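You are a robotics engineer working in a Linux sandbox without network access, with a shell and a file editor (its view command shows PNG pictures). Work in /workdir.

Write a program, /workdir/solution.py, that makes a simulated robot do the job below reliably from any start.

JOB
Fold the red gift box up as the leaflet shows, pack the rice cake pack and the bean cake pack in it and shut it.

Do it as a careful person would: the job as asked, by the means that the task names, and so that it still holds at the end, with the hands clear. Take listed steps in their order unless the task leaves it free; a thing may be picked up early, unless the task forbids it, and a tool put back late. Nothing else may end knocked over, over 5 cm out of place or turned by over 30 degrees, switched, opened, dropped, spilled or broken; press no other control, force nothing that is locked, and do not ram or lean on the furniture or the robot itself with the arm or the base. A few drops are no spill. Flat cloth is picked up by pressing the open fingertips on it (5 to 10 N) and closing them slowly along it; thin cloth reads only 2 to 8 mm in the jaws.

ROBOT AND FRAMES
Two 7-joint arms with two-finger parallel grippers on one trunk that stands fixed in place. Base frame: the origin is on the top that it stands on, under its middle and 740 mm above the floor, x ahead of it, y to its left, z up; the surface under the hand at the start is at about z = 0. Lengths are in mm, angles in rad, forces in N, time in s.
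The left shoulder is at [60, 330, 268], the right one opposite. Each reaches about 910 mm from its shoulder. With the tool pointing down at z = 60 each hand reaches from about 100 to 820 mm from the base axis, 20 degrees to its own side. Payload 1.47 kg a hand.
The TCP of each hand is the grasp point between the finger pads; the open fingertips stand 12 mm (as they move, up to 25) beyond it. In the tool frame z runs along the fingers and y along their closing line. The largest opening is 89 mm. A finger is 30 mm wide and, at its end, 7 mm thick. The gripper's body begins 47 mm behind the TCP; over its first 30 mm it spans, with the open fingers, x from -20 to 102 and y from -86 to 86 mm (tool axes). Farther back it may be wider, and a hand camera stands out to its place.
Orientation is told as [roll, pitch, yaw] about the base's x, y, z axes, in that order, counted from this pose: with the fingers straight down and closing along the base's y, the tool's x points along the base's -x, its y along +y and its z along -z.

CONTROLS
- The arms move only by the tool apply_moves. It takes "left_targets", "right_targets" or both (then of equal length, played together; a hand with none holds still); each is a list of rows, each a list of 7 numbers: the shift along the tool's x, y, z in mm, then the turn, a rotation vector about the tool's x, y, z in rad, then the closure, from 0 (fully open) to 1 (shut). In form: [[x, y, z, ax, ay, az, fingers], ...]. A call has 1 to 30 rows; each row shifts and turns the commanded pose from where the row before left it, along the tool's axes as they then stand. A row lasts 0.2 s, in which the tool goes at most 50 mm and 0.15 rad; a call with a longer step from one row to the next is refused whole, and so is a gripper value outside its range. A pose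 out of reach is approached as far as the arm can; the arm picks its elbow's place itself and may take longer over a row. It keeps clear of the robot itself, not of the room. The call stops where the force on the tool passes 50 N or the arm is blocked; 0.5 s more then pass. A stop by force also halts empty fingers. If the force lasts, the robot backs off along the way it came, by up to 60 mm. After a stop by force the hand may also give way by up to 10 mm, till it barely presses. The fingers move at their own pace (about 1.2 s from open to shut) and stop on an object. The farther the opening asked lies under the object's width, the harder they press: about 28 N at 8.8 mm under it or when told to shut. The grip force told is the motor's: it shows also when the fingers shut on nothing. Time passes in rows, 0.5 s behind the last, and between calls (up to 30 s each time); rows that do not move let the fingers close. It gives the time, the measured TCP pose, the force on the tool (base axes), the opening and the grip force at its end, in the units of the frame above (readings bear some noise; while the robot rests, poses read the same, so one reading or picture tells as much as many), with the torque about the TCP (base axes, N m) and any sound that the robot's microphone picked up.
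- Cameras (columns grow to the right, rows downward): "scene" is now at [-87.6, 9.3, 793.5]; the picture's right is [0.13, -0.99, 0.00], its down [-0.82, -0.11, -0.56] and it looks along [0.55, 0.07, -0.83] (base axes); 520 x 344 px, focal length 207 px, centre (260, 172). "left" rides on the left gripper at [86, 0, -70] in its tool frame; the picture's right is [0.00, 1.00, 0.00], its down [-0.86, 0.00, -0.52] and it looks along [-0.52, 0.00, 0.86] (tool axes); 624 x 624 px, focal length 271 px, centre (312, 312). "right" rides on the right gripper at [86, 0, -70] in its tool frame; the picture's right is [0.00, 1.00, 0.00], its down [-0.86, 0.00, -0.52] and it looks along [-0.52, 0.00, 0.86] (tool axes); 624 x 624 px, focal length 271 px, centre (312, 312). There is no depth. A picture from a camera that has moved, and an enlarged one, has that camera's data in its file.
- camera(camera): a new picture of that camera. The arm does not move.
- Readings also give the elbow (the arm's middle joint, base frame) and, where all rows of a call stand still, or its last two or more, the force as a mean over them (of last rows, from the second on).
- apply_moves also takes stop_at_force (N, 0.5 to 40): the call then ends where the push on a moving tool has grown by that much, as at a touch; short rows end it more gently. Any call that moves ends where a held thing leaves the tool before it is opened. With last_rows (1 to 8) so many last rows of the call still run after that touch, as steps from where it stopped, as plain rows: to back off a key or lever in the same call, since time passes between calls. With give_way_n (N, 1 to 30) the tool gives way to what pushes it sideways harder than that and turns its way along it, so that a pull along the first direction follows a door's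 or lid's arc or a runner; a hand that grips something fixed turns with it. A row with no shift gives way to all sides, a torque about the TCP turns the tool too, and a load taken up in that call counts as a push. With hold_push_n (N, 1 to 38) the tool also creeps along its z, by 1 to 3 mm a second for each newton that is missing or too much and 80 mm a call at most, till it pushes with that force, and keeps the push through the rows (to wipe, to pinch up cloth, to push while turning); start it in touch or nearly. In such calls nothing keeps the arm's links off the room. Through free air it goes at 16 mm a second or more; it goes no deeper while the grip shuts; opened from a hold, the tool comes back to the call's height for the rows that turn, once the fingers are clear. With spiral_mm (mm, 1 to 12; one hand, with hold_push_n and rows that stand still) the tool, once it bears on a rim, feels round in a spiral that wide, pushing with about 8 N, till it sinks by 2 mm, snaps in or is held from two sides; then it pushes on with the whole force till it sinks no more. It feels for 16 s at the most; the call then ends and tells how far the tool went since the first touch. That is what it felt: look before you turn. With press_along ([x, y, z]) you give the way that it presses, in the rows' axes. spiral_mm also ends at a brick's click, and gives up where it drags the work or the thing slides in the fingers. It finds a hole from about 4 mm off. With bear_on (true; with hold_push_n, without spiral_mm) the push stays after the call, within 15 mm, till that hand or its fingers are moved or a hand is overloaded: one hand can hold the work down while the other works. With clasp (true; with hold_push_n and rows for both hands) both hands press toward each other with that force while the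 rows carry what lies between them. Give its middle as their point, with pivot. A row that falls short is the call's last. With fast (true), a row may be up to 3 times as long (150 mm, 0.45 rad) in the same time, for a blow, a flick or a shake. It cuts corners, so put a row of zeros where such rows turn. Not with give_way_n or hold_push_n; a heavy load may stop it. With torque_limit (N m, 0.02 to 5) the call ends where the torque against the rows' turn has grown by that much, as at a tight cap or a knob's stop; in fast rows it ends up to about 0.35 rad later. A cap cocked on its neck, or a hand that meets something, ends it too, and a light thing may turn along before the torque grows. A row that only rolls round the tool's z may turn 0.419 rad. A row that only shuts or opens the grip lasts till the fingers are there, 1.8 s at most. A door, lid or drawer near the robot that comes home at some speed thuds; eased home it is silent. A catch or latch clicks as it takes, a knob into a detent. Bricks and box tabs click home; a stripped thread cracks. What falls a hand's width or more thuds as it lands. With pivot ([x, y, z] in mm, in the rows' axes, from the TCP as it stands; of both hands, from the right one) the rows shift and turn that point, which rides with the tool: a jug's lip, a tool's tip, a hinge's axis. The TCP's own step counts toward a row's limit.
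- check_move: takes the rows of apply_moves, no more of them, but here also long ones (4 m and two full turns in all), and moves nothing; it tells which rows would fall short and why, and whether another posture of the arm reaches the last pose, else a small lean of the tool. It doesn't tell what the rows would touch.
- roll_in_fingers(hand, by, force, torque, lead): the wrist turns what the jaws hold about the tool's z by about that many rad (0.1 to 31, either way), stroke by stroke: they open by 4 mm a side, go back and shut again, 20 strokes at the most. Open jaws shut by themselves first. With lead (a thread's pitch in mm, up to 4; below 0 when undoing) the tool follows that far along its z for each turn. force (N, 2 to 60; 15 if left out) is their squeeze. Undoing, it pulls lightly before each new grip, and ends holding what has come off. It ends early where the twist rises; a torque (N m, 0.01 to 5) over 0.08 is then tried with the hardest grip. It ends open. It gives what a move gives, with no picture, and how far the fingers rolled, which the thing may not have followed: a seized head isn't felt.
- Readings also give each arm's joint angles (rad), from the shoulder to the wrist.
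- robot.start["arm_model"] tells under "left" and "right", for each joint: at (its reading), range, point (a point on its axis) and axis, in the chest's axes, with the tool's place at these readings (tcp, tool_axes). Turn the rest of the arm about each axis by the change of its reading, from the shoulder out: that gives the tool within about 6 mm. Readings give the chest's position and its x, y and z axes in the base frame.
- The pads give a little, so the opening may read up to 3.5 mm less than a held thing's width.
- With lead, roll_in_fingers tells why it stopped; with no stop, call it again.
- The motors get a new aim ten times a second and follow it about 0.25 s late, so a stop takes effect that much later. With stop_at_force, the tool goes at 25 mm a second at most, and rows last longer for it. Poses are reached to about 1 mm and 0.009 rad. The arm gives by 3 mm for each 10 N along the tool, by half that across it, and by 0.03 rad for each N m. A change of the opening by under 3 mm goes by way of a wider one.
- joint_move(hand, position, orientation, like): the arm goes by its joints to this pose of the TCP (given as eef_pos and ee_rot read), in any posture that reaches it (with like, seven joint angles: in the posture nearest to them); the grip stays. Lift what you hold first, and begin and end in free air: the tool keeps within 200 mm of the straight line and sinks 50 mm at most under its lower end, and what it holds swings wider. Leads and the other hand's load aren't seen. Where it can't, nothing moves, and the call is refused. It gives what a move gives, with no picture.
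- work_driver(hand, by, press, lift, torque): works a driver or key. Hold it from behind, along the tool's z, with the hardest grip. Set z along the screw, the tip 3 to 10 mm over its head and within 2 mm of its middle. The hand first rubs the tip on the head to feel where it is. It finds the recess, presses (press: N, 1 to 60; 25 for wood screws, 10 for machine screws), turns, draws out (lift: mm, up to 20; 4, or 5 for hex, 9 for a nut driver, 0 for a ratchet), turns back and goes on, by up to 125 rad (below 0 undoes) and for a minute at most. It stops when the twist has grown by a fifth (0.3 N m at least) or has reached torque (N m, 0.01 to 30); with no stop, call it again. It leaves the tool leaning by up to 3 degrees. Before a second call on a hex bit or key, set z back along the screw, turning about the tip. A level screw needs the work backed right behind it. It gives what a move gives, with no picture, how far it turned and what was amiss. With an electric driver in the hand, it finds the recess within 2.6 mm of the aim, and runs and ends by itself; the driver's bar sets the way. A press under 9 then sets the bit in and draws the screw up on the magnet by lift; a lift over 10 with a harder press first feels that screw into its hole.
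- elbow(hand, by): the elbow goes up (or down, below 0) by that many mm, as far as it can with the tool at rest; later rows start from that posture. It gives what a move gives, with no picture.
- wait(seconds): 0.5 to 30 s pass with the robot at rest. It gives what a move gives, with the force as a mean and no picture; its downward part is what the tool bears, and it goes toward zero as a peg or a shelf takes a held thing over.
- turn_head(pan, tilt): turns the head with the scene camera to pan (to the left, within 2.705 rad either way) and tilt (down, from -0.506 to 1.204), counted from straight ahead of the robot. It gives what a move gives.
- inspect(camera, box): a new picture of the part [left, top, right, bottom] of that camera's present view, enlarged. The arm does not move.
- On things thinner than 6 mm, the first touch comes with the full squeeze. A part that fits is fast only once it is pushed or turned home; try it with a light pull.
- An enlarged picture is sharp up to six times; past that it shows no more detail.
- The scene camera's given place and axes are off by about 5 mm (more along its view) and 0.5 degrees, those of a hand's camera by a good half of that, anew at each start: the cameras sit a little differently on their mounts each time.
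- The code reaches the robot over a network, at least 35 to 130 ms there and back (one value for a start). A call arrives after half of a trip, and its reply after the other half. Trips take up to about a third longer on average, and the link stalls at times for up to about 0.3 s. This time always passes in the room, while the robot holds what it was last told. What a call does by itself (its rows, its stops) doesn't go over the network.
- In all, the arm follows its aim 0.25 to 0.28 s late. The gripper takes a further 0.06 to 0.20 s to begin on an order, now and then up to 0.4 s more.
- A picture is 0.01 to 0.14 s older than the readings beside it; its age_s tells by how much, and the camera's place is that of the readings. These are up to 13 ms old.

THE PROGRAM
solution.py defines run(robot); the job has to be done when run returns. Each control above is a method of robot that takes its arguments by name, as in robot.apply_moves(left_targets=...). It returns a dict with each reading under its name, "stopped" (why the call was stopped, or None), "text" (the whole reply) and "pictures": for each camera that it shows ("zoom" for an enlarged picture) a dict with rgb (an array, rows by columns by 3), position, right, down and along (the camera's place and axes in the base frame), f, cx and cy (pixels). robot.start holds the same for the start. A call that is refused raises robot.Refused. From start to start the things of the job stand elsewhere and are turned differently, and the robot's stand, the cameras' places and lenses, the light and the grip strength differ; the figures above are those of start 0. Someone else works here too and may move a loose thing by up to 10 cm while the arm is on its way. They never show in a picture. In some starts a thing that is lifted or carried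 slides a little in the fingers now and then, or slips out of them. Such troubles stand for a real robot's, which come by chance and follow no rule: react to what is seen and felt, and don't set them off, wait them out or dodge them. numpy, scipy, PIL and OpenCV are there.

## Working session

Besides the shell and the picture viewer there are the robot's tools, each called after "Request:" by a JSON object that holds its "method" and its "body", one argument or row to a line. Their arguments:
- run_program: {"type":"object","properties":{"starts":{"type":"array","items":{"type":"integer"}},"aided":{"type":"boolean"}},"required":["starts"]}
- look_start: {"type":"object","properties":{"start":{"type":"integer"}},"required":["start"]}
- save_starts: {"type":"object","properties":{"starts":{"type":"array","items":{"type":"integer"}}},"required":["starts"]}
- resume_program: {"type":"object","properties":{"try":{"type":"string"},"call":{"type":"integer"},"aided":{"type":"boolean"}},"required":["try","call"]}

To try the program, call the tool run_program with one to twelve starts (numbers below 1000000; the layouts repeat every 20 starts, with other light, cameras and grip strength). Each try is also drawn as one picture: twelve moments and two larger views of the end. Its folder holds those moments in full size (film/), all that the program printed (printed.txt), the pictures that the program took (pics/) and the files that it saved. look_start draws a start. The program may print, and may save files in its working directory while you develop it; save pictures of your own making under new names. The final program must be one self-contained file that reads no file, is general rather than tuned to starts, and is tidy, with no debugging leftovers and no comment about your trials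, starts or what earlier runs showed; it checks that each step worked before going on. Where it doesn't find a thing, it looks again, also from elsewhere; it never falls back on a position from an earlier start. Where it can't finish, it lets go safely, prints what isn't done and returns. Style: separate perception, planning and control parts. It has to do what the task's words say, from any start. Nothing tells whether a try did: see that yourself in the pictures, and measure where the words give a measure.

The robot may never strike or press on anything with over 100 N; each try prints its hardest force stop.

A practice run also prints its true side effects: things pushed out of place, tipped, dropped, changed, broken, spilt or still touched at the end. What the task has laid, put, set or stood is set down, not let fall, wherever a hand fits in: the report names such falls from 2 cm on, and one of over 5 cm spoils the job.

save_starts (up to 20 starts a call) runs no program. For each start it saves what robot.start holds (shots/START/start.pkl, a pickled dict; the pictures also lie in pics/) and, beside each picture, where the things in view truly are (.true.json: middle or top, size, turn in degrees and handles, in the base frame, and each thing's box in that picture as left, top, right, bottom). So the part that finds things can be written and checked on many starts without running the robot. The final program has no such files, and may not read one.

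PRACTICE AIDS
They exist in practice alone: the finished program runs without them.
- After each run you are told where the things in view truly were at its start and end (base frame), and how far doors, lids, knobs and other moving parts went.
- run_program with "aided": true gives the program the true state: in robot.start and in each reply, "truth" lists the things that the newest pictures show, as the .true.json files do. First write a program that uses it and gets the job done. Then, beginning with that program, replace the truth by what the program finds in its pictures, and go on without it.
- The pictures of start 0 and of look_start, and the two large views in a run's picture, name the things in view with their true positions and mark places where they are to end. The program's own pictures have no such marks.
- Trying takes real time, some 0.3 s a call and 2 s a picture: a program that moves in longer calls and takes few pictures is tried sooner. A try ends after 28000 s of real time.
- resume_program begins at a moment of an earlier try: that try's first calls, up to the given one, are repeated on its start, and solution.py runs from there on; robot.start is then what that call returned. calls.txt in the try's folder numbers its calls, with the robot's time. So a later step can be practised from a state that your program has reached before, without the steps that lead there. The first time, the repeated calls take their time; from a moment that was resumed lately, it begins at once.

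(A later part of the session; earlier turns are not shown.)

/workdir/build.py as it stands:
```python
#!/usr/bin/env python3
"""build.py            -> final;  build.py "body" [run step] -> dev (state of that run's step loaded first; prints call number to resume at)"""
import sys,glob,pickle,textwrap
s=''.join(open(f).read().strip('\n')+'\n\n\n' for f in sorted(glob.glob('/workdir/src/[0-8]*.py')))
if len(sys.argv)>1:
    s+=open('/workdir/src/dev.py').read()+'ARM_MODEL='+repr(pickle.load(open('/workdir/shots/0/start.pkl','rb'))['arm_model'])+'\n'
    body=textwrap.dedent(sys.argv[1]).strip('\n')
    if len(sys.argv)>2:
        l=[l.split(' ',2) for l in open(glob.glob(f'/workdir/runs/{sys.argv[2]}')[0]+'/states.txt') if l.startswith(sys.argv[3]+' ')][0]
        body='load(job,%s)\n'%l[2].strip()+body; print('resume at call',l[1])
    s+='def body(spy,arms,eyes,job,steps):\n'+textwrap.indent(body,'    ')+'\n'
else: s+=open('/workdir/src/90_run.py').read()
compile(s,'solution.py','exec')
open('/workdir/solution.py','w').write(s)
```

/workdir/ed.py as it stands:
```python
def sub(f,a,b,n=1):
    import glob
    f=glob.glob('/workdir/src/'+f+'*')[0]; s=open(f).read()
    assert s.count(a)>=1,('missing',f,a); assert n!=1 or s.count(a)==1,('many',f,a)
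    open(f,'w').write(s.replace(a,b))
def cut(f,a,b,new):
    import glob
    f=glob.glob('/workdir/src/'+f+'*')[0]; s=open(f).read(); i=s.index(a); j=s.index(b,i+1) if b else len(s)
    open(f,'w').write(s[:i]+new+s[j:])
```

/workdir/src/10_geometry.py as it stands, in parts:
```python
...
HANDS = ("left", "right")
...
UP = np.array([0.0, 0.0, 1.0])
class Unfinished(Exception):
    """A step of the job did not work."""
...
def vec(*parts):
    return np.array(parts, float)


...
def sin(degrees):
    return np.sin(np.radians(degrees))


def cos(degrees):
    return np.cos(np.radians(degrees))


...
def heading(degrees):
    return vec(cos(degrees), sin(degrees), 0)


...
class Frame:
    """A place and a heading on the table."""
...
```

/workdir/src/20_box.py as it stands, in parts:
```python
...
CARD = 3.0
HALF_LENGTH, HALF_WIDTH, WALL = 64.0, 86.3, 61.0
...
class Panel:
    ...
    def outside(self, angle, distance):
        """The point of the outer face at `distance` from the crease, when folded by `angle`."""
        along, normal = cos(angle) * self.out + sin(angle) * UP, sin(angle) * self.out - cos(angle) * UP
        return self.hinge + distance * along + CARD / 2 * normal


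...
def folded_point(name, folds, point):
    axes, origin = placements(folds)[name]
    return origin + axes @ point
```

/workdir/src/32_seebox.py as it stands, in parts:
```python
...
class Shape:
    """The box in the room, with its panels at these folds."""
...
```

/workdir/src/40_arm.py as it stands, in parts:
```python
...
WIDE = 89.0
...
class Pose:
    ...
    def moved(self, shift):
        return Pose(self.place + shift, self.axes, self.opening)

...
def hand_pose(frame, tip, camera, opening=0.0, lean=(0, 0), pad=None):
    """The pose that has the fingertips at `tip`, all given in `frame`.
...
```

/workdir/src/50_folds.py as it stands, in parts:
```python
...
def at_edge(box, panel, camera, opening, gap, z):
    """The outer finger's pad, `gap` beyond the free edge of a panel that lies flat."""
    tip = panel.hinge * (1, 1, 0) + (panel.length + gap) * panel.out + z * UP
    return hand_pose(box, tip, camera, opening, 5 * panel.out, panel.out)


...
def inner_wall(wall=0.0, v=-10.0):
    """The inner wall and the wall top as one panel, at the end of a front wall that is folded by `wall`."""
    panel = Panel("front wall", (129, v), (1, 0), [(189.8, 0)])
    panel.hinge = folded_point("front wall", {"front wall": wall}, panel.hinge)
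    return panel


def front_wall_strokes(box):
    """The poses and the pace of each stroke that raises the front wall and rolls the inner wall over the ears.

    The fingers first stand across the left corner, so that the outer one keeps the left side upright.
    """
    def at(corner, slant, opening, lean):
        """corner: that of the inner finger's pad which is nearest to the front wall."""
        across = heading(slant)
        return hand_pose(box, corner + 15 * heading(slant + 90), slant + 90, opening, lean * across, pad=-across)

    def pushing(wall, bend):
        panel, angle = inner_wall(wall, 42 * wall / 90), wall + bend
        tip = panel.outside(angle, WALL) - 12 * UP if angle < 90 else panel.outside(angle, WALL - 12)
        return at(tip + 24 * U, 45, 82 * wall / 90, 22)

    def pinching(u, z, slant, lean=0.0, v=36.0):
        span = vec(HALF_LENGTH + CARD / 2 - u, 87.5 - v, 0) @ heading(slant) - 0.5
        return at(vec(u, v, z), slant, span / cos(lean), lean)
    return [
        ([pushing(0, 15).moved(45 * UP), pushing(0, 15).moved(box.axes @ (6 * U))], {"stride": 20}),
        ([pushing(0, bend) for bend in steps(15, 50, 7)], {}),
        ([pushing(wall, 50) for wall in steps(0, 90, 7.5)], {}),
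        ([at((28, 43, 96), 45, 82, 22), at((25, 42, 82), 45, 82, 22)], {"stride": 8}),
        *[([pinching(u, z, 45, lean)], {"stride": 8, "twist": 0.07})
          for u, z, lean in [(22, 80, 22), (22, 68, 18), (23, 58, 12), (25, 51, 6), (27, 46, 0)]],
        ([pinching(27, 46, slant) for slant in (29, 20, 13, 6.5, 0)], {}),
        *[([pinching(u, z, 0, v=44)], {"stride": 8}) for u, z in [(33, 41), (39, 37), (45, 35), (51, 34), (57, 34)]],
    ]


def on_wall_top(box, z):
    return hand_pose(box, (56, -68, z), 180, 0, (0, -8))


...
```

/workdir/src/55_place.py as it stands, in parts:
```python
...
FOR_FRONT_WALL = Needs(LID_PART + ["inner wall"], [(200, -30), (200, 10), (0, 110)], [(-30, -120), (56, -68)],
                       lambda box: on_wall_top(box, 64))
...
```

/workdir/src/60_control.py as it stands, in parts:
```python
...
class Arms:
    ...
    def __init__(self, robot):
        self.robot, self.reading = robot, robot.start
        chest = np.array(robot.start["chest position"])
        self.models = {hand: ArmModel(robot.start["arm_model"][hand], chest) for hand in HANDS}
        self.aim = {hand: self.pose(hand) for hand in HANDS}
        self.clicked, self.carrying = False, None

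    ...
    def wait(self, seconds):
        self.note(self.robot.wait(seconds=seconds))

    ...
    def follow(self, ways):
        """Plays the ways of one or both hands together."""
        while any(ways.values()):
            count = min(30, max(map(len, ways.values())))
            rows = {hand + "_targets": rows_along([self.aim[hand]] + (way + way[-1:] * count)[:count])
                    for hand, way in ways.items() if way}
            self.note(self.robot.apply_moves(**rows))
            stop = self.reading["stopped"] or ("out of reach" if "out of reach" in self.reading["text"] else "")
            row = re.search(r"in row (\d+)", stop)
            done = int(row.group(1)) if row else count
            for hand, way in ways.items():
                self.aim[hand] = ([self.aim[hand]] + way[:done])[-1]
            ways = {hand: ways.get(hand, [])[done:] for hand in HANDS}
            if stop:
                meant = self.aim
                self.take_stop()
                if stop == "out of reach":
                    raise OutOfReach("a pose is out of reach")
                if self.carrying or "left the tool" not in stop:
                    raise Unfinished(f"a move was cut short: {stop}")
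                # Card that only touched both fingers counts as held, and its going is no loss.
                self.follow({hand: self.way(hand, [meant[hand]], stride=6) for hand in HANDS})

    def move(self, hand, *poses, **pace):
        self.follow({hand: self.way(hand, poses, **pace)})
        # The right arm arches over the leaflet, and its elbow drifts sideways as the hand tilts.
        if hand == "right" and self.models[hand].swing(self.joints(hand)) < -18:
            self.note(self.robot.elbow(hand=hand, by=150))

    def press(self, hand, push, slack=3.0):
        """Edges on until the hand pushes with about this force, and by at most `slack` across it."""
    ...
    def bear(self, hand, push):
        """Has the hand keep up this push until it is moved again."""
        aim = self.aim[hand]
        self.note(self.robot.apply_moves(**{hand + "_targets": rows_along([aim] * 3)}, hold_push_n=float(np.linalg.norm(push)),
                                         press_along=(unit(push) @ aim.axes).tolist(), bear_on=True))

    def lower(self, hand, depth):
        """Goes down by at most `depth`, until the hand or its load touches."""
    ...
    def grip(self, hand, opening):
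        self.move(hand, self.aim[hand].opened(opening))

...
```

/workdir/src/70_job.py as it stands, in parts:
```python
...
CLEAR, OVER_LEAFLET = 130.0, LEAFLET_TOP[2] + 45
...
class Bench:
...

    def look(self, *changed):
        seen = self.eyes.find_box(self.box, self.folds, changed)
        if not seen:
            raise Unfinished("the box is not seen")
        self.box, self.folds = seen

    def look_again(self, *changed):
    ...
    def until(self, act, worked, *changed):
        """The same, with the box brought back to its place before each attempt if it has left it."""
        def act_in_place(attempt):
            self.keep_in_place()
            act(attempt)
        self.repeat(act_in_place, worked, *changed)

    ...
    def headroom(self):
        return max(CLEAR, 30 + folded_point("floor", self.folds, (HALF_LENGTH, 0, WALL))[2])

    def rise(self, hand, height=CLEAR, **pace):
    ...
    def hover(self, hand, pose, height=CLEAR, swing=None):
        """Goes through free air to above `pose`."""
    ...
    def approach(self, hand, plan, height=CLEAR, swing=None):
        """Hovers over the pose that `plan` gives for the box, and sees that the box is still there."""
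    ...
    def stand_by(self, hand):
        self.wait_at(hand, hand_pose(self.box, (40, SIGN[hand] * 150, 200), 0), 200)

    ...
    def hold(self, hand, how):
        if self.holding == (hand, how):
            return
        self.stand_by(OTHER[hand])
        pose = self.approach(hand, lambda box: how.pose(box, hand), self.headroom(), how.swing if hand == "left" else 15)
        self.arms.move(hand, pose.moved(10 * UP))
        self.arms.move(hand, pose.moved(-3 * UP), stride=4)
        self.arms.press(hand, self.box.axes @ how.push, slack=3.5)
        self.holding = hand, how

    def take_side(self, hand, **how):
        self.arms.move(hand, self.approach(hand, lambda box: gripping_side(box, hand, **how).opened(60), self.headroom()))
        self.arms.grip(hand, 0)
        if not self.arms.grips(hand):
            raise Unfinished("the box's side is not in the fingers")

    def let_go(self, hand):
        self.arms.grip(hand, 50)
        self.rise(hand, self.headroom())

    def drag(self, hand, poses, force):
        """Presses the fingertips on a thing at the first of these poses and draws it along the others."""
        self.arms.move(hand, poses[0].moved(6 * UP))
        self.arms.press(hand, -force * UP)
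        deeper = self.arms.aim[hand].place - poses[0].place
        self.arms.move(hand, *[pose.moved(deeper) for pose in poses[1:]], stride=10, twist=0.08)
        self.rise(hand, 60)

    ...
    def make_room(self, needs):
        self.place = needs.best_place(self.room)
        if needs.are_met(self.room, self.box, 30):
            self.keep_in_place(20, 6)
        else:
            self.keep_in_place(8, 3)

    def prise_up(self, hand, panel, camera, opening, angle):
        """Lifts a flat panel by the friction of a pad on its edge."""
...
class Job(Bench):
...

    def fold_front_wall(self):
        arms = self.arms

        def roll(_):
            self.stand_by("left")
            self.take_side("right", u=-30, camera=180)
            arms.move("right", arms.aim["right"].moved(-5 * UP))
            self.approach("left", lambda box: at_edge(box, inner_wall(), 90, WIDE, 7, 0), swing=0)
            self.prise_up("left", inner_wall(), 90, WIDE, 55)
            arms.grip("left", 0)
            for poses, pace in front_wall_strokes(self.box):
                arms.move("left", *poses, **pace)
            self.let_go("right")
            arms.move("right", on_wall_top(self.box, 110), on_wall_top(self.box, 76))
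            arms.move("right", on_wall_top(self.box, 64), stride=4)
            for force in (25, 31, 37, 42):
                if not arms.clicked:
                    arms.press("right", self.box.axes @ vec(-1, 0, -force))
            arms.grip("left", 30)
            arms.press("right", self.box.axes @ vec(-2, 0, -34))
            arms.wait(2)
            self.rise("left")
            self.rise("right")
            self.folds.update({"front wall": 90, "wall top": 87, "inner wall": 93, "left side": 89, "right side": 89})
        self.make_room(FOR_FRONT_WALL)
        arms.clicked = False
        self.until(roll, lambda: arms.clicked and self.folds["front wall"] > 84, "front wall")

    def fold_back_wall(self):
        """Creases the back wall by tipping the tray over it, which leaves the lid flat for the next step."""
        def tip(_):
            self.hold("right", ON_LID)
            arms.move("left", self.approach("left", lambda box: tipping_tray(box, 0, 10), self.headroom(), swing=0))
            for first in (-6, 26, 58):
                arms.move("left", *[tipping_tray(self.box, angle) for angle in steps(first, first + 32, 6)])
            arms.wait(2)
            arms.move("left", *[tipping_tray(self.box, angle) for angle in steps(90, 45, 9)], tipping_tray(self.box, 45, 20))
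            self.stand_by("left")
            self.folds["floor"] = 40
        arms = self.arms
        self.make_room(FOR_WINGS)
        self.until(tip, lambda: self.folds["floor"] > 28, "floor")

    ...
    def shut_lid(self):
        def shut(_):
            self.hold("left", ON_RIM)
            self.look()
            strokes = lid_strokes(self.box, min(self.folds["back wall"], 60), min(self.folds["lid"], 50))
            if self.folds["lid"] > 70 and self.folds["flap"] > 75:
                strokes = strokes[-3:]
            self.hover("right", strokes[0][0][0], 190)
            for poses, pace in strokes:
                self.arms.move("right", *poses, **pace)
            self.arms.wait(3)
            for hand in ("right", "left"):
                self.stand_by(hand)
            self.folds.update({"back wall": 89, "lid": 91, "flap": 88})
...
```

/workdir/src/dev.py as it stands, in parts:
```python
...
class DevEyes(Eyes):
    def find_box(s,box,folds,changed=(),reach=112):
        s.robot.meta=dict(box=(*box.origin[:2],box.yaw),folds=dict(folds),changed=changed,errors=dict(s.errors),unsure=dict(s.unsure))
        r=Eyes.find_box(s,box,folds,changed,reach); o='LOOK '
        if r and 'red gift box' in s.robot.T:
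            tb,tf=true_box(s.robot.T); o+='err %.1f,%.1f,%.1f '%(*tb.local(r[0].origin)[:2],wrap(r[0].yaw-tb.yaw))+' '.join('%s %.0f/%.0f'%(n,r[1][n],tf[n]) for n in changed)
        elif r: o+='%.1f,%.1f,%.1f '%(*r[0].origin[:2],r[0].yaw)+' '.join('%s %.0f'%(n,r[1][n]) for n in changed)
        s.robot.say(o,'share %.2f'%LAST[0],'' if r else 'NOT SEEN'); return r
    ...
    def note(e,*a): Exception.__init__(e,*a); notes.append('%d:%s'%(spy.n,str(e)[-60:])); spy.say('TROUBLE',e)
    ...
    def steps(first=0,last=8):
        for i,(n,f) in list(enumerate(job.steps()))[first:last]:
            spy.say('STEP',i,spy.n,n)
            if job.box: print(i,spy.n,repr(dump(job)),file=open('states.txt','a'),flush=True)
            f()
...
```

Request:
{"method": "resume_program", "body": {
  "try": "050_start30",
  "call": 482,
  "aided": true
}}

```text
start 30: the program ran to its end; ended at 792 s after 135 calls; force stops 0; side effects: none; picture: runs/051_start30/film.png
truly, at the start (base frame, mm): red gift box middle [384.0, 173.0, 2.0], turned 79.0 degrees; rice cake pack middle [783.0, 119.0, 17.0], turned 1.0 degrees; red gift box inside top [382.0, 173.0, 3.0], turned 79.0 degrees; bean cake pack middle [781.0, 219.0, 17.0], turned 1.0 degrees; red gift box right side middle [406.0, 288.0, 2.0], turned to -0.0 degrees (shut 90.0, open 0.0); leaflet middle [360.0, -83.0, 133.0], turned -180.0 degrees; red gift box right front ear middle [494.0, 271.0, 2.0], turned to -0.0 degrees (shut 90.0, open 0.0); red gift box right back ear middle [317.0, 304.0, 2.0], turned to 0.0 degrees (shut 90.0, open 0.0); red gift box front wall middle [477.0, 155.0, 2.0], turned to -0.0 degrees (shut 90.0, open 0.0); red gift box left front ear middle [451.0, 41.0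, 2.0], turned to -0.0 degrees (shut 90.0, open 0.0); red gift box back wall middle [291.0, 190.0, 2.0], turned to -0.0 degrees (shut 90.0, open 0.0); red gift box wall top middle [511.0, 149.0, 2.0], turned to -0.0 degrees (shut 90.0, open 0.0); red gift box right lid wing middle [219.0, 309.0, 2.0], turned to 0.0 degrees (shut 90.0, open 0.0); red gift box left side middle [362.0, 57.0, 2.0], turned to -0.0 degrees (shut 90.0, open 0.0); red gift box inner wall middle [543.0, 143.0, 2.0], turned to -0.0 degrees (shut 90.0, open 0.0); red gift box lid middle [203.0, 207.0, 2.0], turned to -0.0 degrees (shut 90.0, open 0.0)
truly, at the end (base frame, mm): red gift box middle [436.0, 188.0, 2.0], turned 93.0 degrees; red gift box left lid wing middle [437.0, 106.0, 40.0], turned to 91.0 degrees (shut 90.0, open 0.0); red gift box right lid wing middle [428.0, 269.0, 40.0], turned to 93.2 degrees (shut 90.0, open 0.0); red gift box left side middle [441.0, 101.0, 32.0], turned to 89.3 degrees (shut 90.0, open 0.0); red gift box right side middle [432.0, 275.0, 32.0], turned to 89.6 degrees (shut 90.0, open 0.0); red gift box left front ear middle [500.0, 134.0, 32.0], turned to 89.6 degrees (shut 90.0, open 0.0); red gift box wall top middle [497.0, 192.0, 63.0], turned to 86.1 degrees (shut 90.0, open 0.0); leaflet middle [360.0, -84.0, 133.0], turned -180.0 degrees; red gift box lid middle [429.0, 188.0, 62.0], turned to 92.2 degrees (shut 90.0, open 0.0); red gift box left back ear middle [379.0, 127.0, 32.0], turned to 89.5 degrees (shut 90.0, open 0.0); red gift box lid flap middle [489.0, 191.0, 36.0], turned to 87.6 degrees (shut 90.0, open 0.0); red gift box inner wall middle [494.0, 191.0, 33.0], turned to 93.2 degrees (shut 90.0, open 0.0); red gift box front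 wall middle [501.0, 192.0, 32.0], turned to 89.5 degrees (shut 90.0, open 0.0); red gift box back wall middle [371.0, 185.0, 32.0], turned to 87.9 degrees (shut 90.0, open 0.0); bamboo board middle [782.0, 169.0, 6.0], turned 1.0 degrees
truly, parts that move: red gift box right side turns from 90 (shut) to 0 (open) degrees: -0 at the start, -0 to 137 on the way, 89.6 at the end; red gift box right front ear turns from 90 (shut) to 0 (open) degrees: -0 at the start, -4.5 to 158.9 on the way, 89.6 at the end; red gift box right back ear turns from 90 (shut) to 0 (open) degrees: 0 at the start, -4.5 to 158.9 on the way, 89.5 at the end; red gift box front wall turns from 90 (shut) to 0 (open) degrees: -0 at the start, -0 to 90.4 on the way, 89.5 at the end; red gift box left front ear turns from 90 (shut) to 0 (open) degrees: -0 at the start, -3.8 to 160.1 on the way, 89.6 at the end; red gift box back wall turns from 90 (shut) to 0 (open) degrees: -0 at the start, -0.9 to 90.4 on the way, 87.9 at the end; red gift box wall top turns from 90 (shut) to 0 (open) degrees: -0 at the start, -0 to 89.7 on the way, 86.1 at the end; red gift box right lid wing turns from 90 (shut) to 0 (open) degrees: 0 at the start, 0 to 163.8 on the way, 93.2 at the end
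DONE 135
```

```bash
cd /workdir; grep -E "shut|LOOK.*flap|TROUB" runs/051_start30/log.txt | sed -E 's/(rice|bean)=[^ ]*//g; s/stopped in row/STOP/; s/\((left|right) hand\).*//' | cut -c1-125
```

```text
STEP 7 1 shutting the lid
24 618 shut R 181,143,77 w0 F0,1,0 o20 e0 c171f 
25 620 shut R 222,146,118 w0 F-1,0,0 o20 e0 c187f bw=40
26 621 shut R 283,148,165 w0 F-1,1,1 o20 e0 c200u bw=64 lid=2 
27 623 shut R 343,151,184 w0 F-1,0,0 o19 e0 c197u beL=89 beR=89 lid=5
28 624 shut R 393,154,179 w0 F-1,-1,0 o19 e3 c192u beR=90 feR=91 bw=90 lid=23  
29 626 shut R 429,156,155 w0 F0,0,0 o19 e8 c183u feR=90 lid=44  
30 628 shut R 436,156,148 w0 F-1,-1,1 o19 e11 c180u lid=49
31 629 shut R 436,156,147 w78 F-1,0,2 o19 e11 c180u feR=91 lid=42
32 634 shut R 458,157,116 w52 F1,0,0 o0 e0 c139u wt=87 beR=89 feR=90 lid=68 wL=94 wR=93 fl=85 box=427,189,2,y2,t0   STOP 18 
33 635 shut L 515,244,70 w0 F3,0,1 o3 e43 lid=70 box=426,189,2,y2,t0 
34 638 shut R 472,157,95 w54 F0,0,2 o-1 e-2 c99u beR=90 lid=76 fl=71 box=418,187,2,y5,t0  
35 640 shut R 478,157,102 w85 F0,0,1 o-1 e4 c155u lid=80 fl=62 box=418,187,2,y6,t0 
36 641 shut R 479,158,99 w86 F0,0,3 o0 e4 c154u lid=82 fl=54
37 643 shut R 480,158,91 w86 F-3,-2,6 o1 e3 c148u lid=84 fl=47
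38 644 shut R 481,159,86 w88 F-5,-4,11 o0 e2 c143u fl=44
39 648 shut R 481,159,86 w87 F-5,-5,9 o1 e2 c143u 
LOOK err -0.5,-0.1,-0.3 back wall 48/90 lid 49/48 flap 50/51 share 0.73 
62 680 shut R 267,140,79 w0 F-1,2,1 o17 e0 c161f bw=0 lid=41 fl=96 
63 681 shut R 316,144,101 w0 F0,-2,1 o18 e0 c170f bw=5 lid=59 fl=90
64 682 shut R 352,147,104 w0 F0,-1,0 o18 e0 c172f bw=10 lid=70 
65 684 shut R 381,151,121 w0 F0,0,0 o17 e1 c178f bw=20 lid=71 fl=77
66 685 shut R 409,154,146 w0 F0,0,1 o18 e2 c186u bw=23 lid=61 wR=92 fl=60
67 687 shut R 418,153,148 w0 F-1,0,0 o17 e7 c181f bw=20 lid=46 fl=55
68 688 shut R 418,154,147 w0 F1,0,-1 o17 e9 c180f 
69 690 shut R 418,154,148 w78 F1,0,0 o17 e9 c180f 
70 697 shut R 453,159,96 w54 F0,0,2 o17 e-1 c108u 
71 699 shut R 459,158,102 w85 F0,0,0 o16 e4 c159u 
72 700 shut R 459,159,96 w85 F1,1,-1 o16 e6 c157u 
73 702 shut R 461,159,87 w85 F0,-1,0 o17 e4 c151u 
74 703 shut R 463,159,80 w85 F0,0,0 o17 e4 c146u 
75 706 shut R 463,159,80 w85 F0,-1,0 o16 e4 c146u 
LOOK err 0.2,0.3,0.1 back wall 18/20 lid 47/46 flap 54/55 share 0.74 
114 755 shut R 213,148,102 w0 F0,0,0 o20 e0 c181f 
115 756 shut R 322,151,96 w0 F-1,-1,0 o19 e0 c174f bw=49 lid=61 fl=54
116 758 shut R 370,153,106 w0 F-2,0,2 o18 e0 c177f beR=93 bw=82 lid=54
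117 759 shut R 398,155,123 w0 F0,-1,1 o19 e2 c181u beR=89 bw=83 lid=58
118 761 shut R 427,156,149 w0 F0,1,0 o19 e4 c181u lid=57
119 763 shut R 437,156,149 w0 F0,0,0 o18 e10 c180u lid=59
120 764 shut R 438,156,147 w0 F-1,1,0 o19 e12 c179u 
121 766 shut R 438,156,148 w78 F0,-1,0 o20 e12 c179u lid=56
122 772 shut R 472,157,96 w55 F3,-1,3 o19 e-1 c99u lid=76 wL=93 wR=91 fl=98
123 774 shut R 478,158,102 w87 F-1,0,1 o19 e7 c152u lid=80 fl=96
124 775 shut R 478,158,98 w86 F0,0,2 o18 e7 c152u lid=83 fl=94
125 776 shut R 481,158,88 w87 F0,0,1 o18 e6 c145u lid=88 fl=91
126 777 shut R 482,158,82 w84 F0,-1,2 o19 e5 c140u beR=90 lid=92 fl=88
127 781 shut R 482,158,82 w84 F-1,0,1 o18 e5 c140u 
LOOK err 0.2,-0.1,0.1 back wall 89/88 lid 91/92 flap 88/88 share 0.87 
```

```bash
cd /workdir; awk '$1>=40 && $1<=62' runs/051_start30/log.txt | sed -E 's/(rice|bean)=[^ ]*//g; s/stopped in row/STOP/; s/\((left|right) hand\).*//' | cut -c1-125
```

```text
40 649 rise R 482,157,213 w84 F0,1,-1 o1 e3 c160u beL=90 lid=83 fl=49
41 651 hover R 484,40,224 w84 F1,1,0 o1 e0 c176w iw=93
42 653 hover R 484,40,224 w0 F0,0,0 o0 e0 c176w 
43 655 rise L 514,245,223 w0 F0,0,0 o0 e41 lid=48 fl=51 
44 658 hover L 470,339,224 w0 F0,0,1 o0 e31 beR=88
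48 667 hover L 494,247,150 w0 F-1,1,0 o0 e43 beL=89 bw=48
52 669 hold L 494,247,90 w0 F0,0,0 o0 e43 
53 671 hold L 495,246,81 w0 F0,1,8 o0 e44 
54 672 press L 496,246,80 w0 F0,1,11 o0 e44 
55 672 press L 496,246,80 w0 F-1,2,17 o0 e44 
56 673 press L 496,246,80 w0 F1,2,18 o0 e44 
57 674 press L 495,246,80 w0 F2,2,20 o0 e44 
61 678 hover R 267,139,213 w0 F0,0,0 o18 e0 c208u wt=86 lid=34 fl=49 box=409,193,2,y0,t0  
62 680 shut R 267,140,79 w0 F-1,2,1 o17 e0 c161f bw=0 lid=41 fl=96 
```

```bash
cd /workdir; export OMP_NUM_THREADS=1 OPENBLAS_NUM_THREADS=1
python3 - <<'E'
from ed import *
sub('70','''        return max(CLEAR, 30 + folded_point("floor", self.folds, (HALF_LENGTH, 0, WALL))[2])''','''        return max(CLEAR, 35 + Shape(Frame(0, 0, 0), self.folds).points[:, 2].max())''')
sub('70','self.hover("right", strokes[0][0][0], 190)','self.hover("right", strokes[0][0][0], self.headroom())')
sub('70','''        self.holding = hand, how
''','''        self.arms.bear(hand, self.box.axes @ how.push)
        self.holding = hand, how
''')
sub('60','''bear_on=True))
''','''bear_on=True))
        self.bearing = hand
''')
sub('60','self.clicked, self.carrying = False, None','self.clicked, self.carrying, self.bearing = False, None, None')
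sub('60','stride=6) for hand in HANDS})','stride=6) for hand in HANDS if hand != self.bearing})')
sub('60','''            self.note(self.robot.apply_moves(**rows))
''','''            if ways.get(self.bearing):
                self.bearing = None
            self.note(self.robot.apply_moves(**rows))
''')
E
./build.py "globals().update(TRIES=2); steps(7)" 050_start30 7
cat > lg.sh <<'E'
#!/bin/bash
# lg.sh run from to [pattern] [width]
awk -v a=$2 -v b=$3 '$1+0>0{n=$1} n>=a && n<=b' runs/$1/log.txt | grep -E "${4:-.}" | sed -E 's/stopped in row/STOP/; s/\((left|right) hand\)//; s/; the commanded.*//; s/ share / /' | ([ -z "$K" ] && sed -E 's/(rice|bean)=[^ ]*//g' || cat) | cut -c1-${5:-130}
E
chmod +x lg.sh
```

```text
resume at call 482
```

Request:
{"method": "resume_program", "body": {
  "try": "050_start30",
  "call": 482,
  "aided": true
}}

```text
start 30: the program ran to its end; ended at 656 s after 46 calls; force stops 0; side effects: none; picture: runs/052_start30/film.png
truly, at the start (base frame, mm): red gift box middle [384.0, 173.0, 2.0], turned 79.0 degrees; rice cake pack middle [783.0, 119.0, 17.0], turned 1.0 degrees; red gift box inside top [382.0, 173.0, 3.0], turned 79.0 degrees; bean cake pack middle [781.0, 219.0, 17.0], turned 1.0 degrees; red gift box right side middle [406.0, 288.0, 2.0], turned to -0.0 degrees (shut 90.0, open 0.0); leaflet middle [360.0, -83.0, 133.0], turned -180.0 degrees; red gift box right front ear middle [494.0, 271.0, 2.0], turned to -0.0 degrees (shut 90.0, open 0.0); red gift box right back ear middle [317.0, 304.0, 2.0], turned to 0.0 degrees (shut 90.0, open 0.0); red gift box front wall middle [477.0, 155.0, 2.0], turned to -0.0 degrees (shut 90.0, open 0.0); red gift box left front ear middle [451.0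, 41.0, 2.0], turned to -0.0 degrees (shut 90.0, open 0.0); red gift box back wall middle [291.0, 190.0, 2.0], turned to -0.0 degrees (shut 90.0, open 0.0); red gift box wall top middle [511.0, 149.0, 2.0], turned to -0.0 degrees (shut 90.0, open 0.0); red gift box right lid wing middle [219.0, 309.0, 2.0], turned to 0.0 degrees (shut 90.0, open 0.0); red gift box left side middle [362.0, 57.0, 2.0], turned to -0.0 degrees (shut 90.0, open 0.0); red gift box inner wall middle [543.0, 143.0, 2.0], turned to -0.0 degrees (shut 90.0, open 0.0); red gift box lid middle [203.0, 207.0, 2.0], turned to -0.0 degrees (shut 90.0, open 0.0)
truly, at the end (base frame, mm): red gift box middle [436.0, 188.0, 2.0], turned 93.0 degrees; red gift box right lid wing middle [427.0, 268.0, 39.0], turned to 94.0 degrees (shut 90.0, open 0.0); red gift box left lid wing middle [436.0, 107.0, 39.0], turned to 92.2 degrees (shut 90.0, open 0.0); red gift box right side middle [431.0, 275.0, 32.0], turned to 89.6 degrees (shut 90.0, open 0.0); red gift box left side middle [441.0, 101.0, 32.0], turned to 89.5 degrees (shut 90.0, open 0.0); red gift box left front ear middle [500.0, 134.0, 32.0], turned to 89.6 degrees (shut 90.0, open 0.0); red gift box wall top middle [497.0, 192.0, 63.0], turned to 87.4 degrees (shut 90.0, open 0.0); leaflet middle [360.0, -84.0, 133.0], turned -180.0 degrees; red gift box lid middle [429.0, 188.0, 61.0], turned to 93.5 degrees (shut 90.0, open 0.0); red gift box left back ear middle [378.0, 127.0, 32.0], turned to 89.5 degrees (shut 90.0, open 0.0); red gift box lid flap middle [489.0, 191.0, 33.0], turned to 86.4 degrees (shut 90.0, open 0.0); red gift box inner wall middle [493.0, 191.0, 33.0], turned to 91.9 degrees (shut 90.0, open 0.0); red gift box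 front wall middle [500.0, 192.0, 32.0], turned to 89.5 degrees (shut 90.0, open 0.0); red gift box back wall middle [371.0, 184.0, 32.0], turned to 88.0 degrees (shut 90.0, open 0.0); bamboo board middle [782.0, 169.0, 6.0], turned 1.0 degrees
truly, parts that move: red gift box right side turns from 90 (shut) to 0 (open) degrees: -0 at the start, -0 to 89.7 on the way, 89.6 at the end; red gift box right front ear turns from 90 (shut) to 0 (open) degrees: -0 at the start, -0 to 89.8 on the way, 89.6 at the end; red gift box right back ear turns from 90 (shut) to 0 (open) degrees: 0 at the start, 0 to 89.5 on the way, 89.5 at the end; red gift box front wall turns from 90 (shut) to 0 (open) degrees: -0 at the start, -0 to 90.3 on the way, 89.5 at the end; red gift box left front ear turns from 90 (shut) to 0 (open) degrees: -0 at the start, -0 to 90.6 on the way, 89.6 at the end; red gift box back wall turns from 90 (shut) to 0 (open) degrees: -0 at the start, -0 to 90.4 on the way, 88 at the end; red gift box wall top turns from 90 (shut) to 0 (open) degrees: -0 at the start, -0 to 87.5 on the way, 87.4 at the end; red gift box right lid wing turns from 90 (shut) to 0 (open) degrees: 0 at the start, 0 to 95.1 on the way, 94 at the end
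DONE 46
```

```bash
cd /workdir; ./lg.sh 052_start30 10 45 "bear|press|shut|LOOK.*flap|TROUB" 260
```

```text
12 605 press L 518,243,80 w0 F0,0,9 o0 e44 
13 606 press L 518,243,80 w0 F1,0,13 o0 e44 
14 607 press L 518,243,80 w0 F0,1,16 o0 e44 
15 608 press L 518,243,80 w0 F0,0,17 o0 e44 
16 608 press L 518,243,80 w0 F2,0,20 o0 e44 
17 609 bear L 518,243,80 w0 F2,1,21 o0 e44 
22 616 shut R 182,144,77 w0 F-1,0,0 o19 e-3 c170f 
23 617 shut R 222,146,118 w0 F0,0,0 o20 e-2 c187f bw=41
24 618 shut R 282,148,166 w0 F0,0,0 o19 e-2 c200u bw=63 lid=2 
25 620 shut R 343,152,184 w0 F0,1,0 o19 e-2 c197u beL=89 beR=89 lid=5
26 621 shut R 392,154,180 w0 F-2,-1,1 o20 e0 c192u beR=90 feR=91 bw=90 lid=22 box=437,188,2,y3,t1  
27 624 shut R 430,154,155 w0 F-1,-1,1 o19 e4 c184u feR=90 lid=44 box=437,188,2,y3,t0  
28 624 shut R 436,155,148 w0 F-1,0,1 o19 e5 c181u lid=49
29 626 shut R 435,155,148 w78 F0,0,1 o20 e5 c181u lid=41
30 630 shut R 459,157,121 w52 F1,0,3 o18 e-5 c145u beR=89 lid=63 wR=93 fl=100 STOP 18 : the held thing left the tool
31 631 shut R 459,157,122 w49 F2,1,2 o19 e-5 c145u fl=102 STOP 2 : the held thing left the tool
32 633 shut R 463,157,112 w50 F2,2,4 o20 e-6 c135u lid=68 wL=94 wR=92 fl=104
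33 636 shut R 472,157,96 w54 F0,-2,4 o19 e-9 c99u lid=76 fl=97
34 637 shut R 477,158,101 w86 F-1,1,2 o20 e0 c156u lid=81 fl=96
35 638 shut R 478,158,95 w85 F0,0,1 o19 e0 c155u lid=87 fl=92
36 640 shut R 480,158,87 w85 F0,0,2 o19 e-1 c150u beR=90 lid=90 fl=90 
37 641 shut R 481,158,80 w85 F1,0,2 o20 e-2 c145u wt=87 lid=93 fl=87
38 644 shut R 481,158,80 w85 F1,0,2 o19 e-2 c145u sR=90 lid=94 fl=86 
LOOK err -0.1,0.0,0.1 back wall 89/88 lid 91/94 flap 88/86 0.84 
```

```bash
cd /workdir; export OMP_NUM_THREADS=1 OPENBLAS_NUM_THREADS=1
python3 - <<'E'
from ed import *
cut('50','def front_wall_strokes','def on_wall_top','''def across_corner(box, corner, slant, opening, lean):
    """The fingers turned by `slant` from the front wall. corner: that of the inner pad which is nearest to it."""
    across = heading(slant)
    return hand_pose(box, corner + 15 * heading(slant + 90), slant + 90, opening, lean * across, pad=-across)


def raising_strokes(box, is_rolled):
    """The poses and the pace of each stroke that raises the front wall: by its far edge, unless that is rolled in."""
    def pushing(wall, bend):
        panel, angle = inner_wall(wall, 42 * wall / 90), wall + bend
        tip = panel.outside(angle, WALL) - 12 * UP if angle < 90 else panel.outside(angle, WALL - 12)
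        return across_corner(box, tip + 24 * U, 45, 82 * wall / 90, 22)

    def behind(wall, above=0):
        return across_corner(box, (25 + WALL * cos(wall), 42, 21 + WALL * sin(wall) + above), 45, 82, 22)
    if is_rolled:
        return [([behind(38, 70)], {}), ([behind(38), *map(behind, steps(38, 90, 7.5))], {"stride": 12})]
    return [([pushing(0, 15).moved(100 * UP), pushing(0, 15).moved(box.axes @ (6 * U))], {"stride": 20}),
            ([pushing(0, bend) for bend in steps(15, 50, 7)], {}),
            ([pushing(wall, 50) for wall in steps(0, 90, 7.5)], {})]


def rolling_strokes(box):
    """The poses and the pace of each stroke that rolls the inner wall over the ears and pinches it to them.

    The fingers first stand across the left corner, so that the outer one keeps the left side upright.
    """
    def pinching(u, z, slant, lean=0.0, v=36.0):
        span = vec(HALF_LENGTH + CARD / 2 - u, 87.5 - v, 0) @ heading(slant) - 0.5
        return across_corner(box, vec(u, v, z), slant, span / cos(lean), lean)
    return [
        ([across_corner(box, corner, 45, 82, 22) for corner in [(28, 43, 96), (25, 42, 82)]], {"stride": 8}),
        *[([pinching(u, z, 45, lean)], {"stride": 8, "twist": 0.07})
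          for u, z, lean in [(22, 80, 22), (22, 68, 18), (23, 58, 12), (25, 51, 6), (27, 46, 0)]],
        ([pinching(27, 46, slant) for slant in (29, 20, 13, 6.5, 0)], {}),
        *[([pinching(u, z, 0, v=44)], {"stride": 8}) for u, z in [(33, 41), (39, 37), (45, 35), (51, 34), (57, 34)]],
    ]


''')
sub('50','''        ([across_corner(box, corner, 45, 82, 22) for corner in [(28, 43, 96), (25, 42, 82)]], {"stride": 8}),
''','')
sub('50','''steps(0, 90, 7.5)], {})]''','''steps(0, 90, 7.5)], {}),
            ([across_corner(box, (28, 43, 96), 45, 82, 22), behind(90)], {"stride": 8})]''')
cut('70','    def fold_front_wall','    def fold_back_wall','''    def raise_front_wall(self):
        arms = self.arms
        self.stand_by("left")
        self.take_side("right", u=-30, camera=180)
        arms.move("right", arms.aim["right"].moved(-5 * UP))
        self.approach("left", lambda box: at_edge(box, inner_wall(), 90, WIDE, 7, 0), self.headroom(), swing=0)
        if self.folds["front wall"] < 10:
            self.prise_up("left", inner_wall(), 90, WIDE, 55)
        arms.grip("left", 0)
        self.stroke("left", raising_strokes(self.box, self.folds["inner wall"] > 50))
        self.folds.update({"front wall": 90, "wall top": 33, "inner wall": max(44, self.folds["inner wall"])})
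        self.look("front wall", keep_place=True)
        if self.folds["front wall"] < 70:
            self.folds.update({"wall top": 12, "inner wall": 0} if self.folds["inner wall"] < 50 else {})
            raise Unfinished("the front wall has not come up")

    def lock_front_wall(self):
        """Presses on the wall top until the tabs click into their slots, while the left hand pinches the wall."""
        arms = self.arms
        self.let_go("right")
        arms.move("right", on_wall_top(self.box, 110), on_wall_top(self.box, 76))
        arms.move("right", on_wall_top(self.box, 64), stride=4)
        for force in (25, 31, 37, 42):
            if not arms.clicked:
                arms.press("right", self.box.axes @ vec(-1, 0, -force))
        arms.grip("left", 30)
        arms.press("right", self.box.axes @ vec(-2, 0, -34))
        arms.wait(2)
        for hand in HANDS:
            self.rise(hand)

    def fold_front_wall(self):
        def roll(_):
            self.raise_front_wall()
            self.folds.update({"wall top": 40, "inner wall": 70})
            self.stroke("left", rolling_strokes(self.box))
            self.lock_front_wall()
            if self.arms.clicked:
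                self.folds.update({"wall top": 87, "inner wall": 93, "left side": 89, "right side": 89})
        self.make_room(FOR_FRONT_WALL)
        self.arms.clicked = False
        self.until(roll, lambda: self.arms.clicked and self.folds["front wall"] > 84, "front wall")

''')
sub('70','''    def look(self, *changed):
        seen = self.eyes.find_box(self.box, self.folds, changed)
        if not seen:
            raise Unfinished("the box is not seen")
        self.box, self.folds = seen
''','''    def look(self, *changed, keep_place=False):
        seen = self.eyes.find_box(self.box, self.folds, changed)
        if not seen:
            raise Unfinished("the box is not seen")
        self.box, self.folds = self.box if keep_place else seen[0], seen[1]
''')
sub('70','''    def drag(self''','''    def stroke(self, hand, strokes):
        for poses, pace in strokes:
            self.arms.move(hand, *poses, **pace)

    def drag(self''')
sub('70','''            for poses, pace in strokes:
                self.arms.move("right", *poses, **pace)
''','''            self.stroke("right", strokes)
''')
E
./lg.sh 050_start26 257 270; ./build.py "
job.box=Frame(410,170,-7); job.holding=None; job.folds.update({'front wall':50,'wall top':40,'inner wall':70}); arms.take_stop(); arms.aim['left']=arms.aim['left'].opened(30); arms.aim['right']=arms.aim['right'].opened(0)
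job.look_again('front wall'); globals().update(TRIES=2); steps(3,4)" 050_start26 3
```

```text
257 307 roll R 454,91,89 w0 F1,-2,34 o0 e-1 c156f wt=73
258 308 rise R 446,84,154 w0 F0,-1,0 o1 e-1 c183u feL=89 fw=88 wt=56 iw=94 sR=87 feR=89 box=410,162,2,y-10,t0
259 309 rise L 477,220,155 w31 F-1,0,0 o-1 e0 sL=87 beL=91 fw=87 wt=48 bw=1 beR=87 iw=86 box=427,169,65,y-7,t16
LOOK  0.20 NOT SEEN
263 312 rise L 476,221,223 w30 F1,0,0 o0 e0 sL=80 feL=88 fw=51 wt=40 bw=0 wR=1 iw=70 sR=78 feR=87 box=412,170,2,y-8,t0
264 314 hover L 330,420,334 w30 F0,-1,0 o0 e41 
265 316 hover L 330,420,334 w0 F0,0,0 o0 e41 
266 317 rise R 446,83,223 w0 F0,0,-1 o0 e-1 c189u 
267 321 hover R 362,-66,335 w0 F0,0,0 o0 e0 c131w wL=1
268 323 hover R 300,-290,334 w0 F0,0,0 o0 e0 c137w 
LOOK err -0.1,1.1,0.2 front wall 49/51 0.57 
resume at call 188
```

Request:
{"method": "resume_program", "body": {
  "try": "050_start26",
  "call": 268,
  "aided": true
}}

```text
start 26: the program ran to its end; ended at 399 s after 63 calls; force stops 0; side effects: none; picture: runs/053_start26/film.png
truly, at the start (base frame, mm): red gift box middle [426.0, 239.0, 2.0], turned 113.0 degrees; rice cake pack middle [820.0, 59.0, 17.0], turned 12.0 degrees; red gift box inside top [425.0, 239.0, 3.0], turned 113.0 degrees; bean cake pack middle [800.0, 157.0, 17.0], turned 12.0 degrees; leaflet middle [371.0, -128.0, 133.0], turned 172.0 degrees; red gift box right side middle [380.0, 347.0, 2.0], turned to -0.0 degrees (shut 90.0, open 0.0); red gift box right front ear middle [463.0, 382.0, 2.0], turned to -0.0 degrees (shut 90.0, open 0.0); red gift box right back ear middle [298.0, 311.0, 2.0], turned to 0.0 degrees (shut 90.0, open 0.0); red gift box front wall middle [514.0, 277.0, 2.0], turned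 to -0.0 degrees (shut 90.0, open 0.0); red gift box wall top middle [545.0, 290.0, 2.0], turned to 0.0 degrees (shut 90.0, open 0.0); red gift box back wall middle [339.0, 202.0, 2.0], turned to -0.0 degrees (shut 90.0, open 0.0); red gift box left back ear middle [390.0, 96.0, 2.0], turned to 0.0 degrees (shut 90.0, open 0.0); red gift box left lid wing middle [295.0, 70.0, 2.0], turned to 0.0 degrees (shut 90.0, open 0.0); red gift box inner wall middle [575.0, 303.0, 2.0], turned to 0.0 degrees (shut 90.0, open 0.0); red gift box right lid wing middle [213.0, 261.0, 2.0], turned to 0.0 degrees (shut 90.0, open 0.0); red gift box left side middle [473.0, 132.0, 2.0], turned to -0.0 degrees (shut 90.0, open 0.0)
truly, at the end (base frame, mm): red gift box middle [415.0, 180.0, 2.0], turned 83.0 degrees; rice cake pack middle [820.0, 59.0, 17.0], turned 12.0 degrees; red gift box inside top [414.0, 181.0, 3.0], turned 83.0 degrees; red gift box right front ear middle [484.0, 235.0, 37.0], turned to 89.7 degrees (shut 90.0, open 0.0); red gift box inner wall middle [488.0, 171.0, 65.0], turned to 70.4 degrees (shut 90.0, open 0.0); red gift box right side middle [427.0, 272.0, 32.0], turned to 79.5 degrees (shut 90.0, open 0.0); red gift box left back ear middle [346.0, 126.0, 37.0], turned to 87.2 degrees (shut 90.0, open 0.0); red gift box left side middle [404.0, 89.0, 32.0], turned to 79.8 degrees (shut 90.0, open 0.0); red gift box front wall middle [498.0, 170.0, 26.0], turned to 51.5 degrees (shut 90.0, open 0.0); red gift box right back ear middle [364.0, 251.0, 37.0], turned to 91.0 degrees (shut 90.0, open 0.0); red gift box left front ear middle [469.0, 110.0, 37.0], turned to 87.8 degrees (shut 90.0, open 0.0); red gift box back wall middle [322.0, 193.0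, 2.0], turned to -0.0 degrees (shut 90.0, open 0.0); red gift box left lid wing middle [216.0, 102.0, 2.0], turned to 0.6 degrees (shut 90.0, open 0.0); leaflet middle [371.0, -128.0, 133.0], turned 172.0 degrees; red gift box lid middle [233.0, 204.0, 2.0], turned to -0.0 degrees (shut 90.0, open 0.0); red gift box right lid wing middle [243.0, 308.0, 2.0], turned to 0.7 degrees (shut 90.0, open 0.0)
truly, parts that move: red gift box right side turns from 90 (shut) to 0 (open) degrees: -0 at the start, -0 to 137.8 on the way, 79.5 at the end; red gift box right front ear turns from 90 (shut) to 0 (open) degrees: -0 at the start, -6 to 162.5 on the way, 89.7 at the end; red gift box right back ear turns from 90 (shut) to 0 (open) degrees: 0 at the start, -6 to 160.4 on the way, 91 at the end; red gift box front wall turns from 90 (shut) to 0 (open) degrees: -0 at the start, -0 to 90.4 on the way, 51.5 at the end; red gift box wall top turns from 90 (shut) to 0 (open) degrees: 0 at the start, 0 to 72.8 on the way, 40.5 at the end; red gift box back wall turns from 90 (shut) to 0 (open) degrees: -0 at the start, -0.8 to 1.2 on the way, -0 at the end; red gift box left back ear turns from 90 (shut) to 0 (open) degrees: 0 at the start, -2.1 to 157.6 on the way, 87.2 at the end; red gift box left lid wing turns from 90 (shut) to 0 (open) degrees: 0 at the start, 0 to 0.7 on the way, 0.6 at the end
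FAILED 63 27:the front wall has not come up 57:the front wall has not come up 63:the front wall has not come up
```

```bash
cd /workdir; ./lg.sh 053_start26 1 75 "stroke|lock|LOOK|TROUB|wt=|click" 130
```

```text
1 camera scene beL=91 sL=80 wL=1 feL=88 iw=70 beR=87 wt=40 fw=51 box=412,170,2,y-8,t0   leaflet=371,-128,133,y172,t0
LOOK err -0.0,1.0,0.2 front wall 54/51 0.69 
LOOK err 0.5,0.4,0.1  0.66 
LOOK err 0.1,-0.7,0.1  0.60 
23 351 stroke L 517,240,127 w82 F0,0,1 o6 e-2 
24 355 stroke L 469,247,80 w82 F0,0,0 o6 e-2 feL=90 iw=71 fw=52 feR=88
LOOK err -0.3,-0.7,0.1 front wall 54/52 0.60 
TROUBLE the front wall has not come up
LOOK err -0.1,-0.3,0.4 front wall 54/52 0.72 
LOOK err 0.3,-0.0,0.4  0.67 
LOOK err 1.1,-0.4,-0.4  0.59 
53 388 stroke L 518,247,126 w82 F1,-1,0 o6 e-2 
54 391 stroke L 472,254,82 w82 F0,0,0 o7 e-2 sL=80 iw=71 fw=52 box=416,177,2,y-7,t0
LOOK err -0.3,-0.4,-0.4 front wall 54/52 0.61 
TROUBLE the front wall has not come up
LOOK err 0.5,0.1,-0.4 front wall 54/52 0.74 
TROUBLE the front wall has not come up
```

```bash
cd /workdir; export OMP_NUM_THREADS=1 OPENBLAS_NUM_THREADS=1
python3 - <<'E'
from ed import *
sub('50','(25 + WALL * cos(wall), 42, 21','(25 + WALL * cos(wall), 24, 19')
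sub('50','[across_corner(box, (28, 43, 96), 45, 82, 22), behind(90)]','[across_corner(box, corner, 45, 82, 22) for corner in [(28, 43, 96), (25, 42, 82)]]')
E
./build.py "
job.box=Frame(410,170,-7); job.holding=None; job.folds.update({'front wall':50,'wall top':40,'inner wall':70}); arms.take_stop(); arms.aim['left']=arms.aim['left'].opened(30); arms.aim['right']=arms.aim['right'].opened(0)
job.look_again('front wall'); globals().update(TRIES=2); steps(3,4)" 050_start26 3
```

```text
resume at call 188
```

Request:
{"method": "resume_program", "body": {
  "try": "050_start26",
  "call": 268,
  "aided": true
}}

```text
start 26: the program ran to its end; ended at 395 s after 67 calls; force stops 0; side effects: none; picture: runs/054_start26/film.png
truly, at the start (base frame, mm): red gift box middle [426.0, 239.0, 2.0], turned 113.0 degrees; rice cake pack middle [820.0, 59.0, 17.0], turned 12.0 degrees; red gift box inside top [425.0, 239.0, 3.0], turned 113.0 degrees; bean cake pack middle [800.0, 157.0, 17.0], turned 12.0 degrees; leaflet middle [371.0, -128.0, 133.0], turned 172.0 degrees; red gift box right side middle [380.0, 347.0, 2.0], turned to -0.0 degrees (shut 90.0, open 0.0); red gift box right front ear middle [463.0, 382.0, 2.0], turned to -0.0 degrees (shut 90.0, open 0.0); red gift box right back ear middle [298.0, 311.0, 2.0], turned to 0.0 degrees (shut 90.0, open 0.0); red gift box front wall middle [514.0, 277.0, 2.0], turned to -0.0 degrees (shut 90.0, open 0.0); red gift box wall top middle [545.0, 290.0, 2.0], turned to 0.0 degrees (shut 90.0, open 0.0); red gift box back wall middle [339.0, 202.0, 2.0], turned to -0.0 degrees (shut 90.0, open 0.0); red gift box left back ear middle [390.0, 96.0, 2.0], turned to 0.0 degrees (shut 90.0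, open 0.0); red gift box left lid wing middle [295.0, 70.0, 2.0], turned to 0.0 degrees (shut 90.0, open 0.0); red gift box inner wall middle [575.0, 303.0, 2.0], turned to 0.0 degrees (shut 90.0, open 0.0); red gift box right lid wing middle [213.0, 261.0, 2.0], turned to 0.0 degrees (shut 90.0, open 0.0); red gift box left side middle [473.0, 132.0, 2.0], turned to -0.0 degrees (shut 90.0, open 0.0)
truly, at the end (base frame, mm): red gift box middle [404.0, 168.0, 2.0], turned 82.0 degrees; rice cake pack middle [820.0, 59.0, 17.0], turned 12.0 degrees; red gift box inside top [402.0, 168.0, 3.0], turned 82.0 degrees; bean cake pack middle [800.0, 157.0, 17.0], turned 12.0 degrees; red gift box wall top middle [465.0, 159.0, 63.0], turned to 88.8 degrees (shut 90.0, open 0.0); red gift box right front ear middle [472.0, 216.0, 32.0], turned to 89.6 degrees (shut 90.0, open 0.0); red gift box left front ear middle [456.0, 102.0, 32.0], turned to 89.6 degrees (shut 90.0, open 0.0); red gift box left side middle [392.0, 82.0, 32.0], turned to 89.3 degrees (shut 90.0, open 0.0); red gift box front wall middle [468.0, 159.0, 32.0], turned to 89.5 degrees (shut 90.0, open 0.0); red gift box inner wall middle [461.0, 160.0, 33.0], turned to 90.6 degrees (shut 90.0, open 0.0); red gift box right side middle [416.0, 254.0, 32.0], turned to 89.3 degrees (shut 90.0, open 0.0); red gift box left back ear middle [335.0, 119.0, 32.0], turned to 87.1 degrees (shut 90.0, open 0.0); red gift box right back ear middle [353.0, 233.0, 32.0], turned to 91.0 degrees (shut 90.0, open 0.0); red gift box back wall middle [310.0, 181.0, 2.0], turned to 0.0 degrees (shut 90.0, open 0.0); leaflet middle [371.0, -128.0, 133.0], turned 172.0 degrees; red gift box left lid wing middle [204.0,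 91.0, 2.0], turned to 0.7 degrees (shut 90.0, open 0.0)
truly, parts that move: red gift box right side turns from 90 (shut) to 0 (open) degrees: -0 at the start, -0 to 89.3 on the way, 89.3 at the end; red gift box right front ear turns from 90 (shut) to 0 (open) degrees: -0 at the start, -0 to 101.9 on the way, 89.6 at the end; red gift box right back ear turns from 90 (shut) to 0 (open) degrees: 0 at the start, 0 to 91.1 on the way, 91 at the end; red gift box front wall turns from 90 (shut) to 0 (open) degrees: -0 at the start, -0 to 90.4 on the way, 89.5 at the end; red gift box wall top turns from 90 (shut) to 0 (open) degrees: 0 at the start, 0 to 89.9 on the way, 88.8 at the end; red gift box back wall turns from 90 (shut) to 0 (open) degrees: -0 at the start, -0.9 to 0.2 on the way, 0 at the end; red gift box left back ear turns from 90 (shut) to 0 (open) degrees: 0 at the start, 0 to 87.2 on the way, 87.1 at the end; red gift box left lid wing turns from 90 (shut) to 0 (open) degrees: 0 at the start, 0 to 0.7 on the way, 0.7 at the end
DONE 67
```

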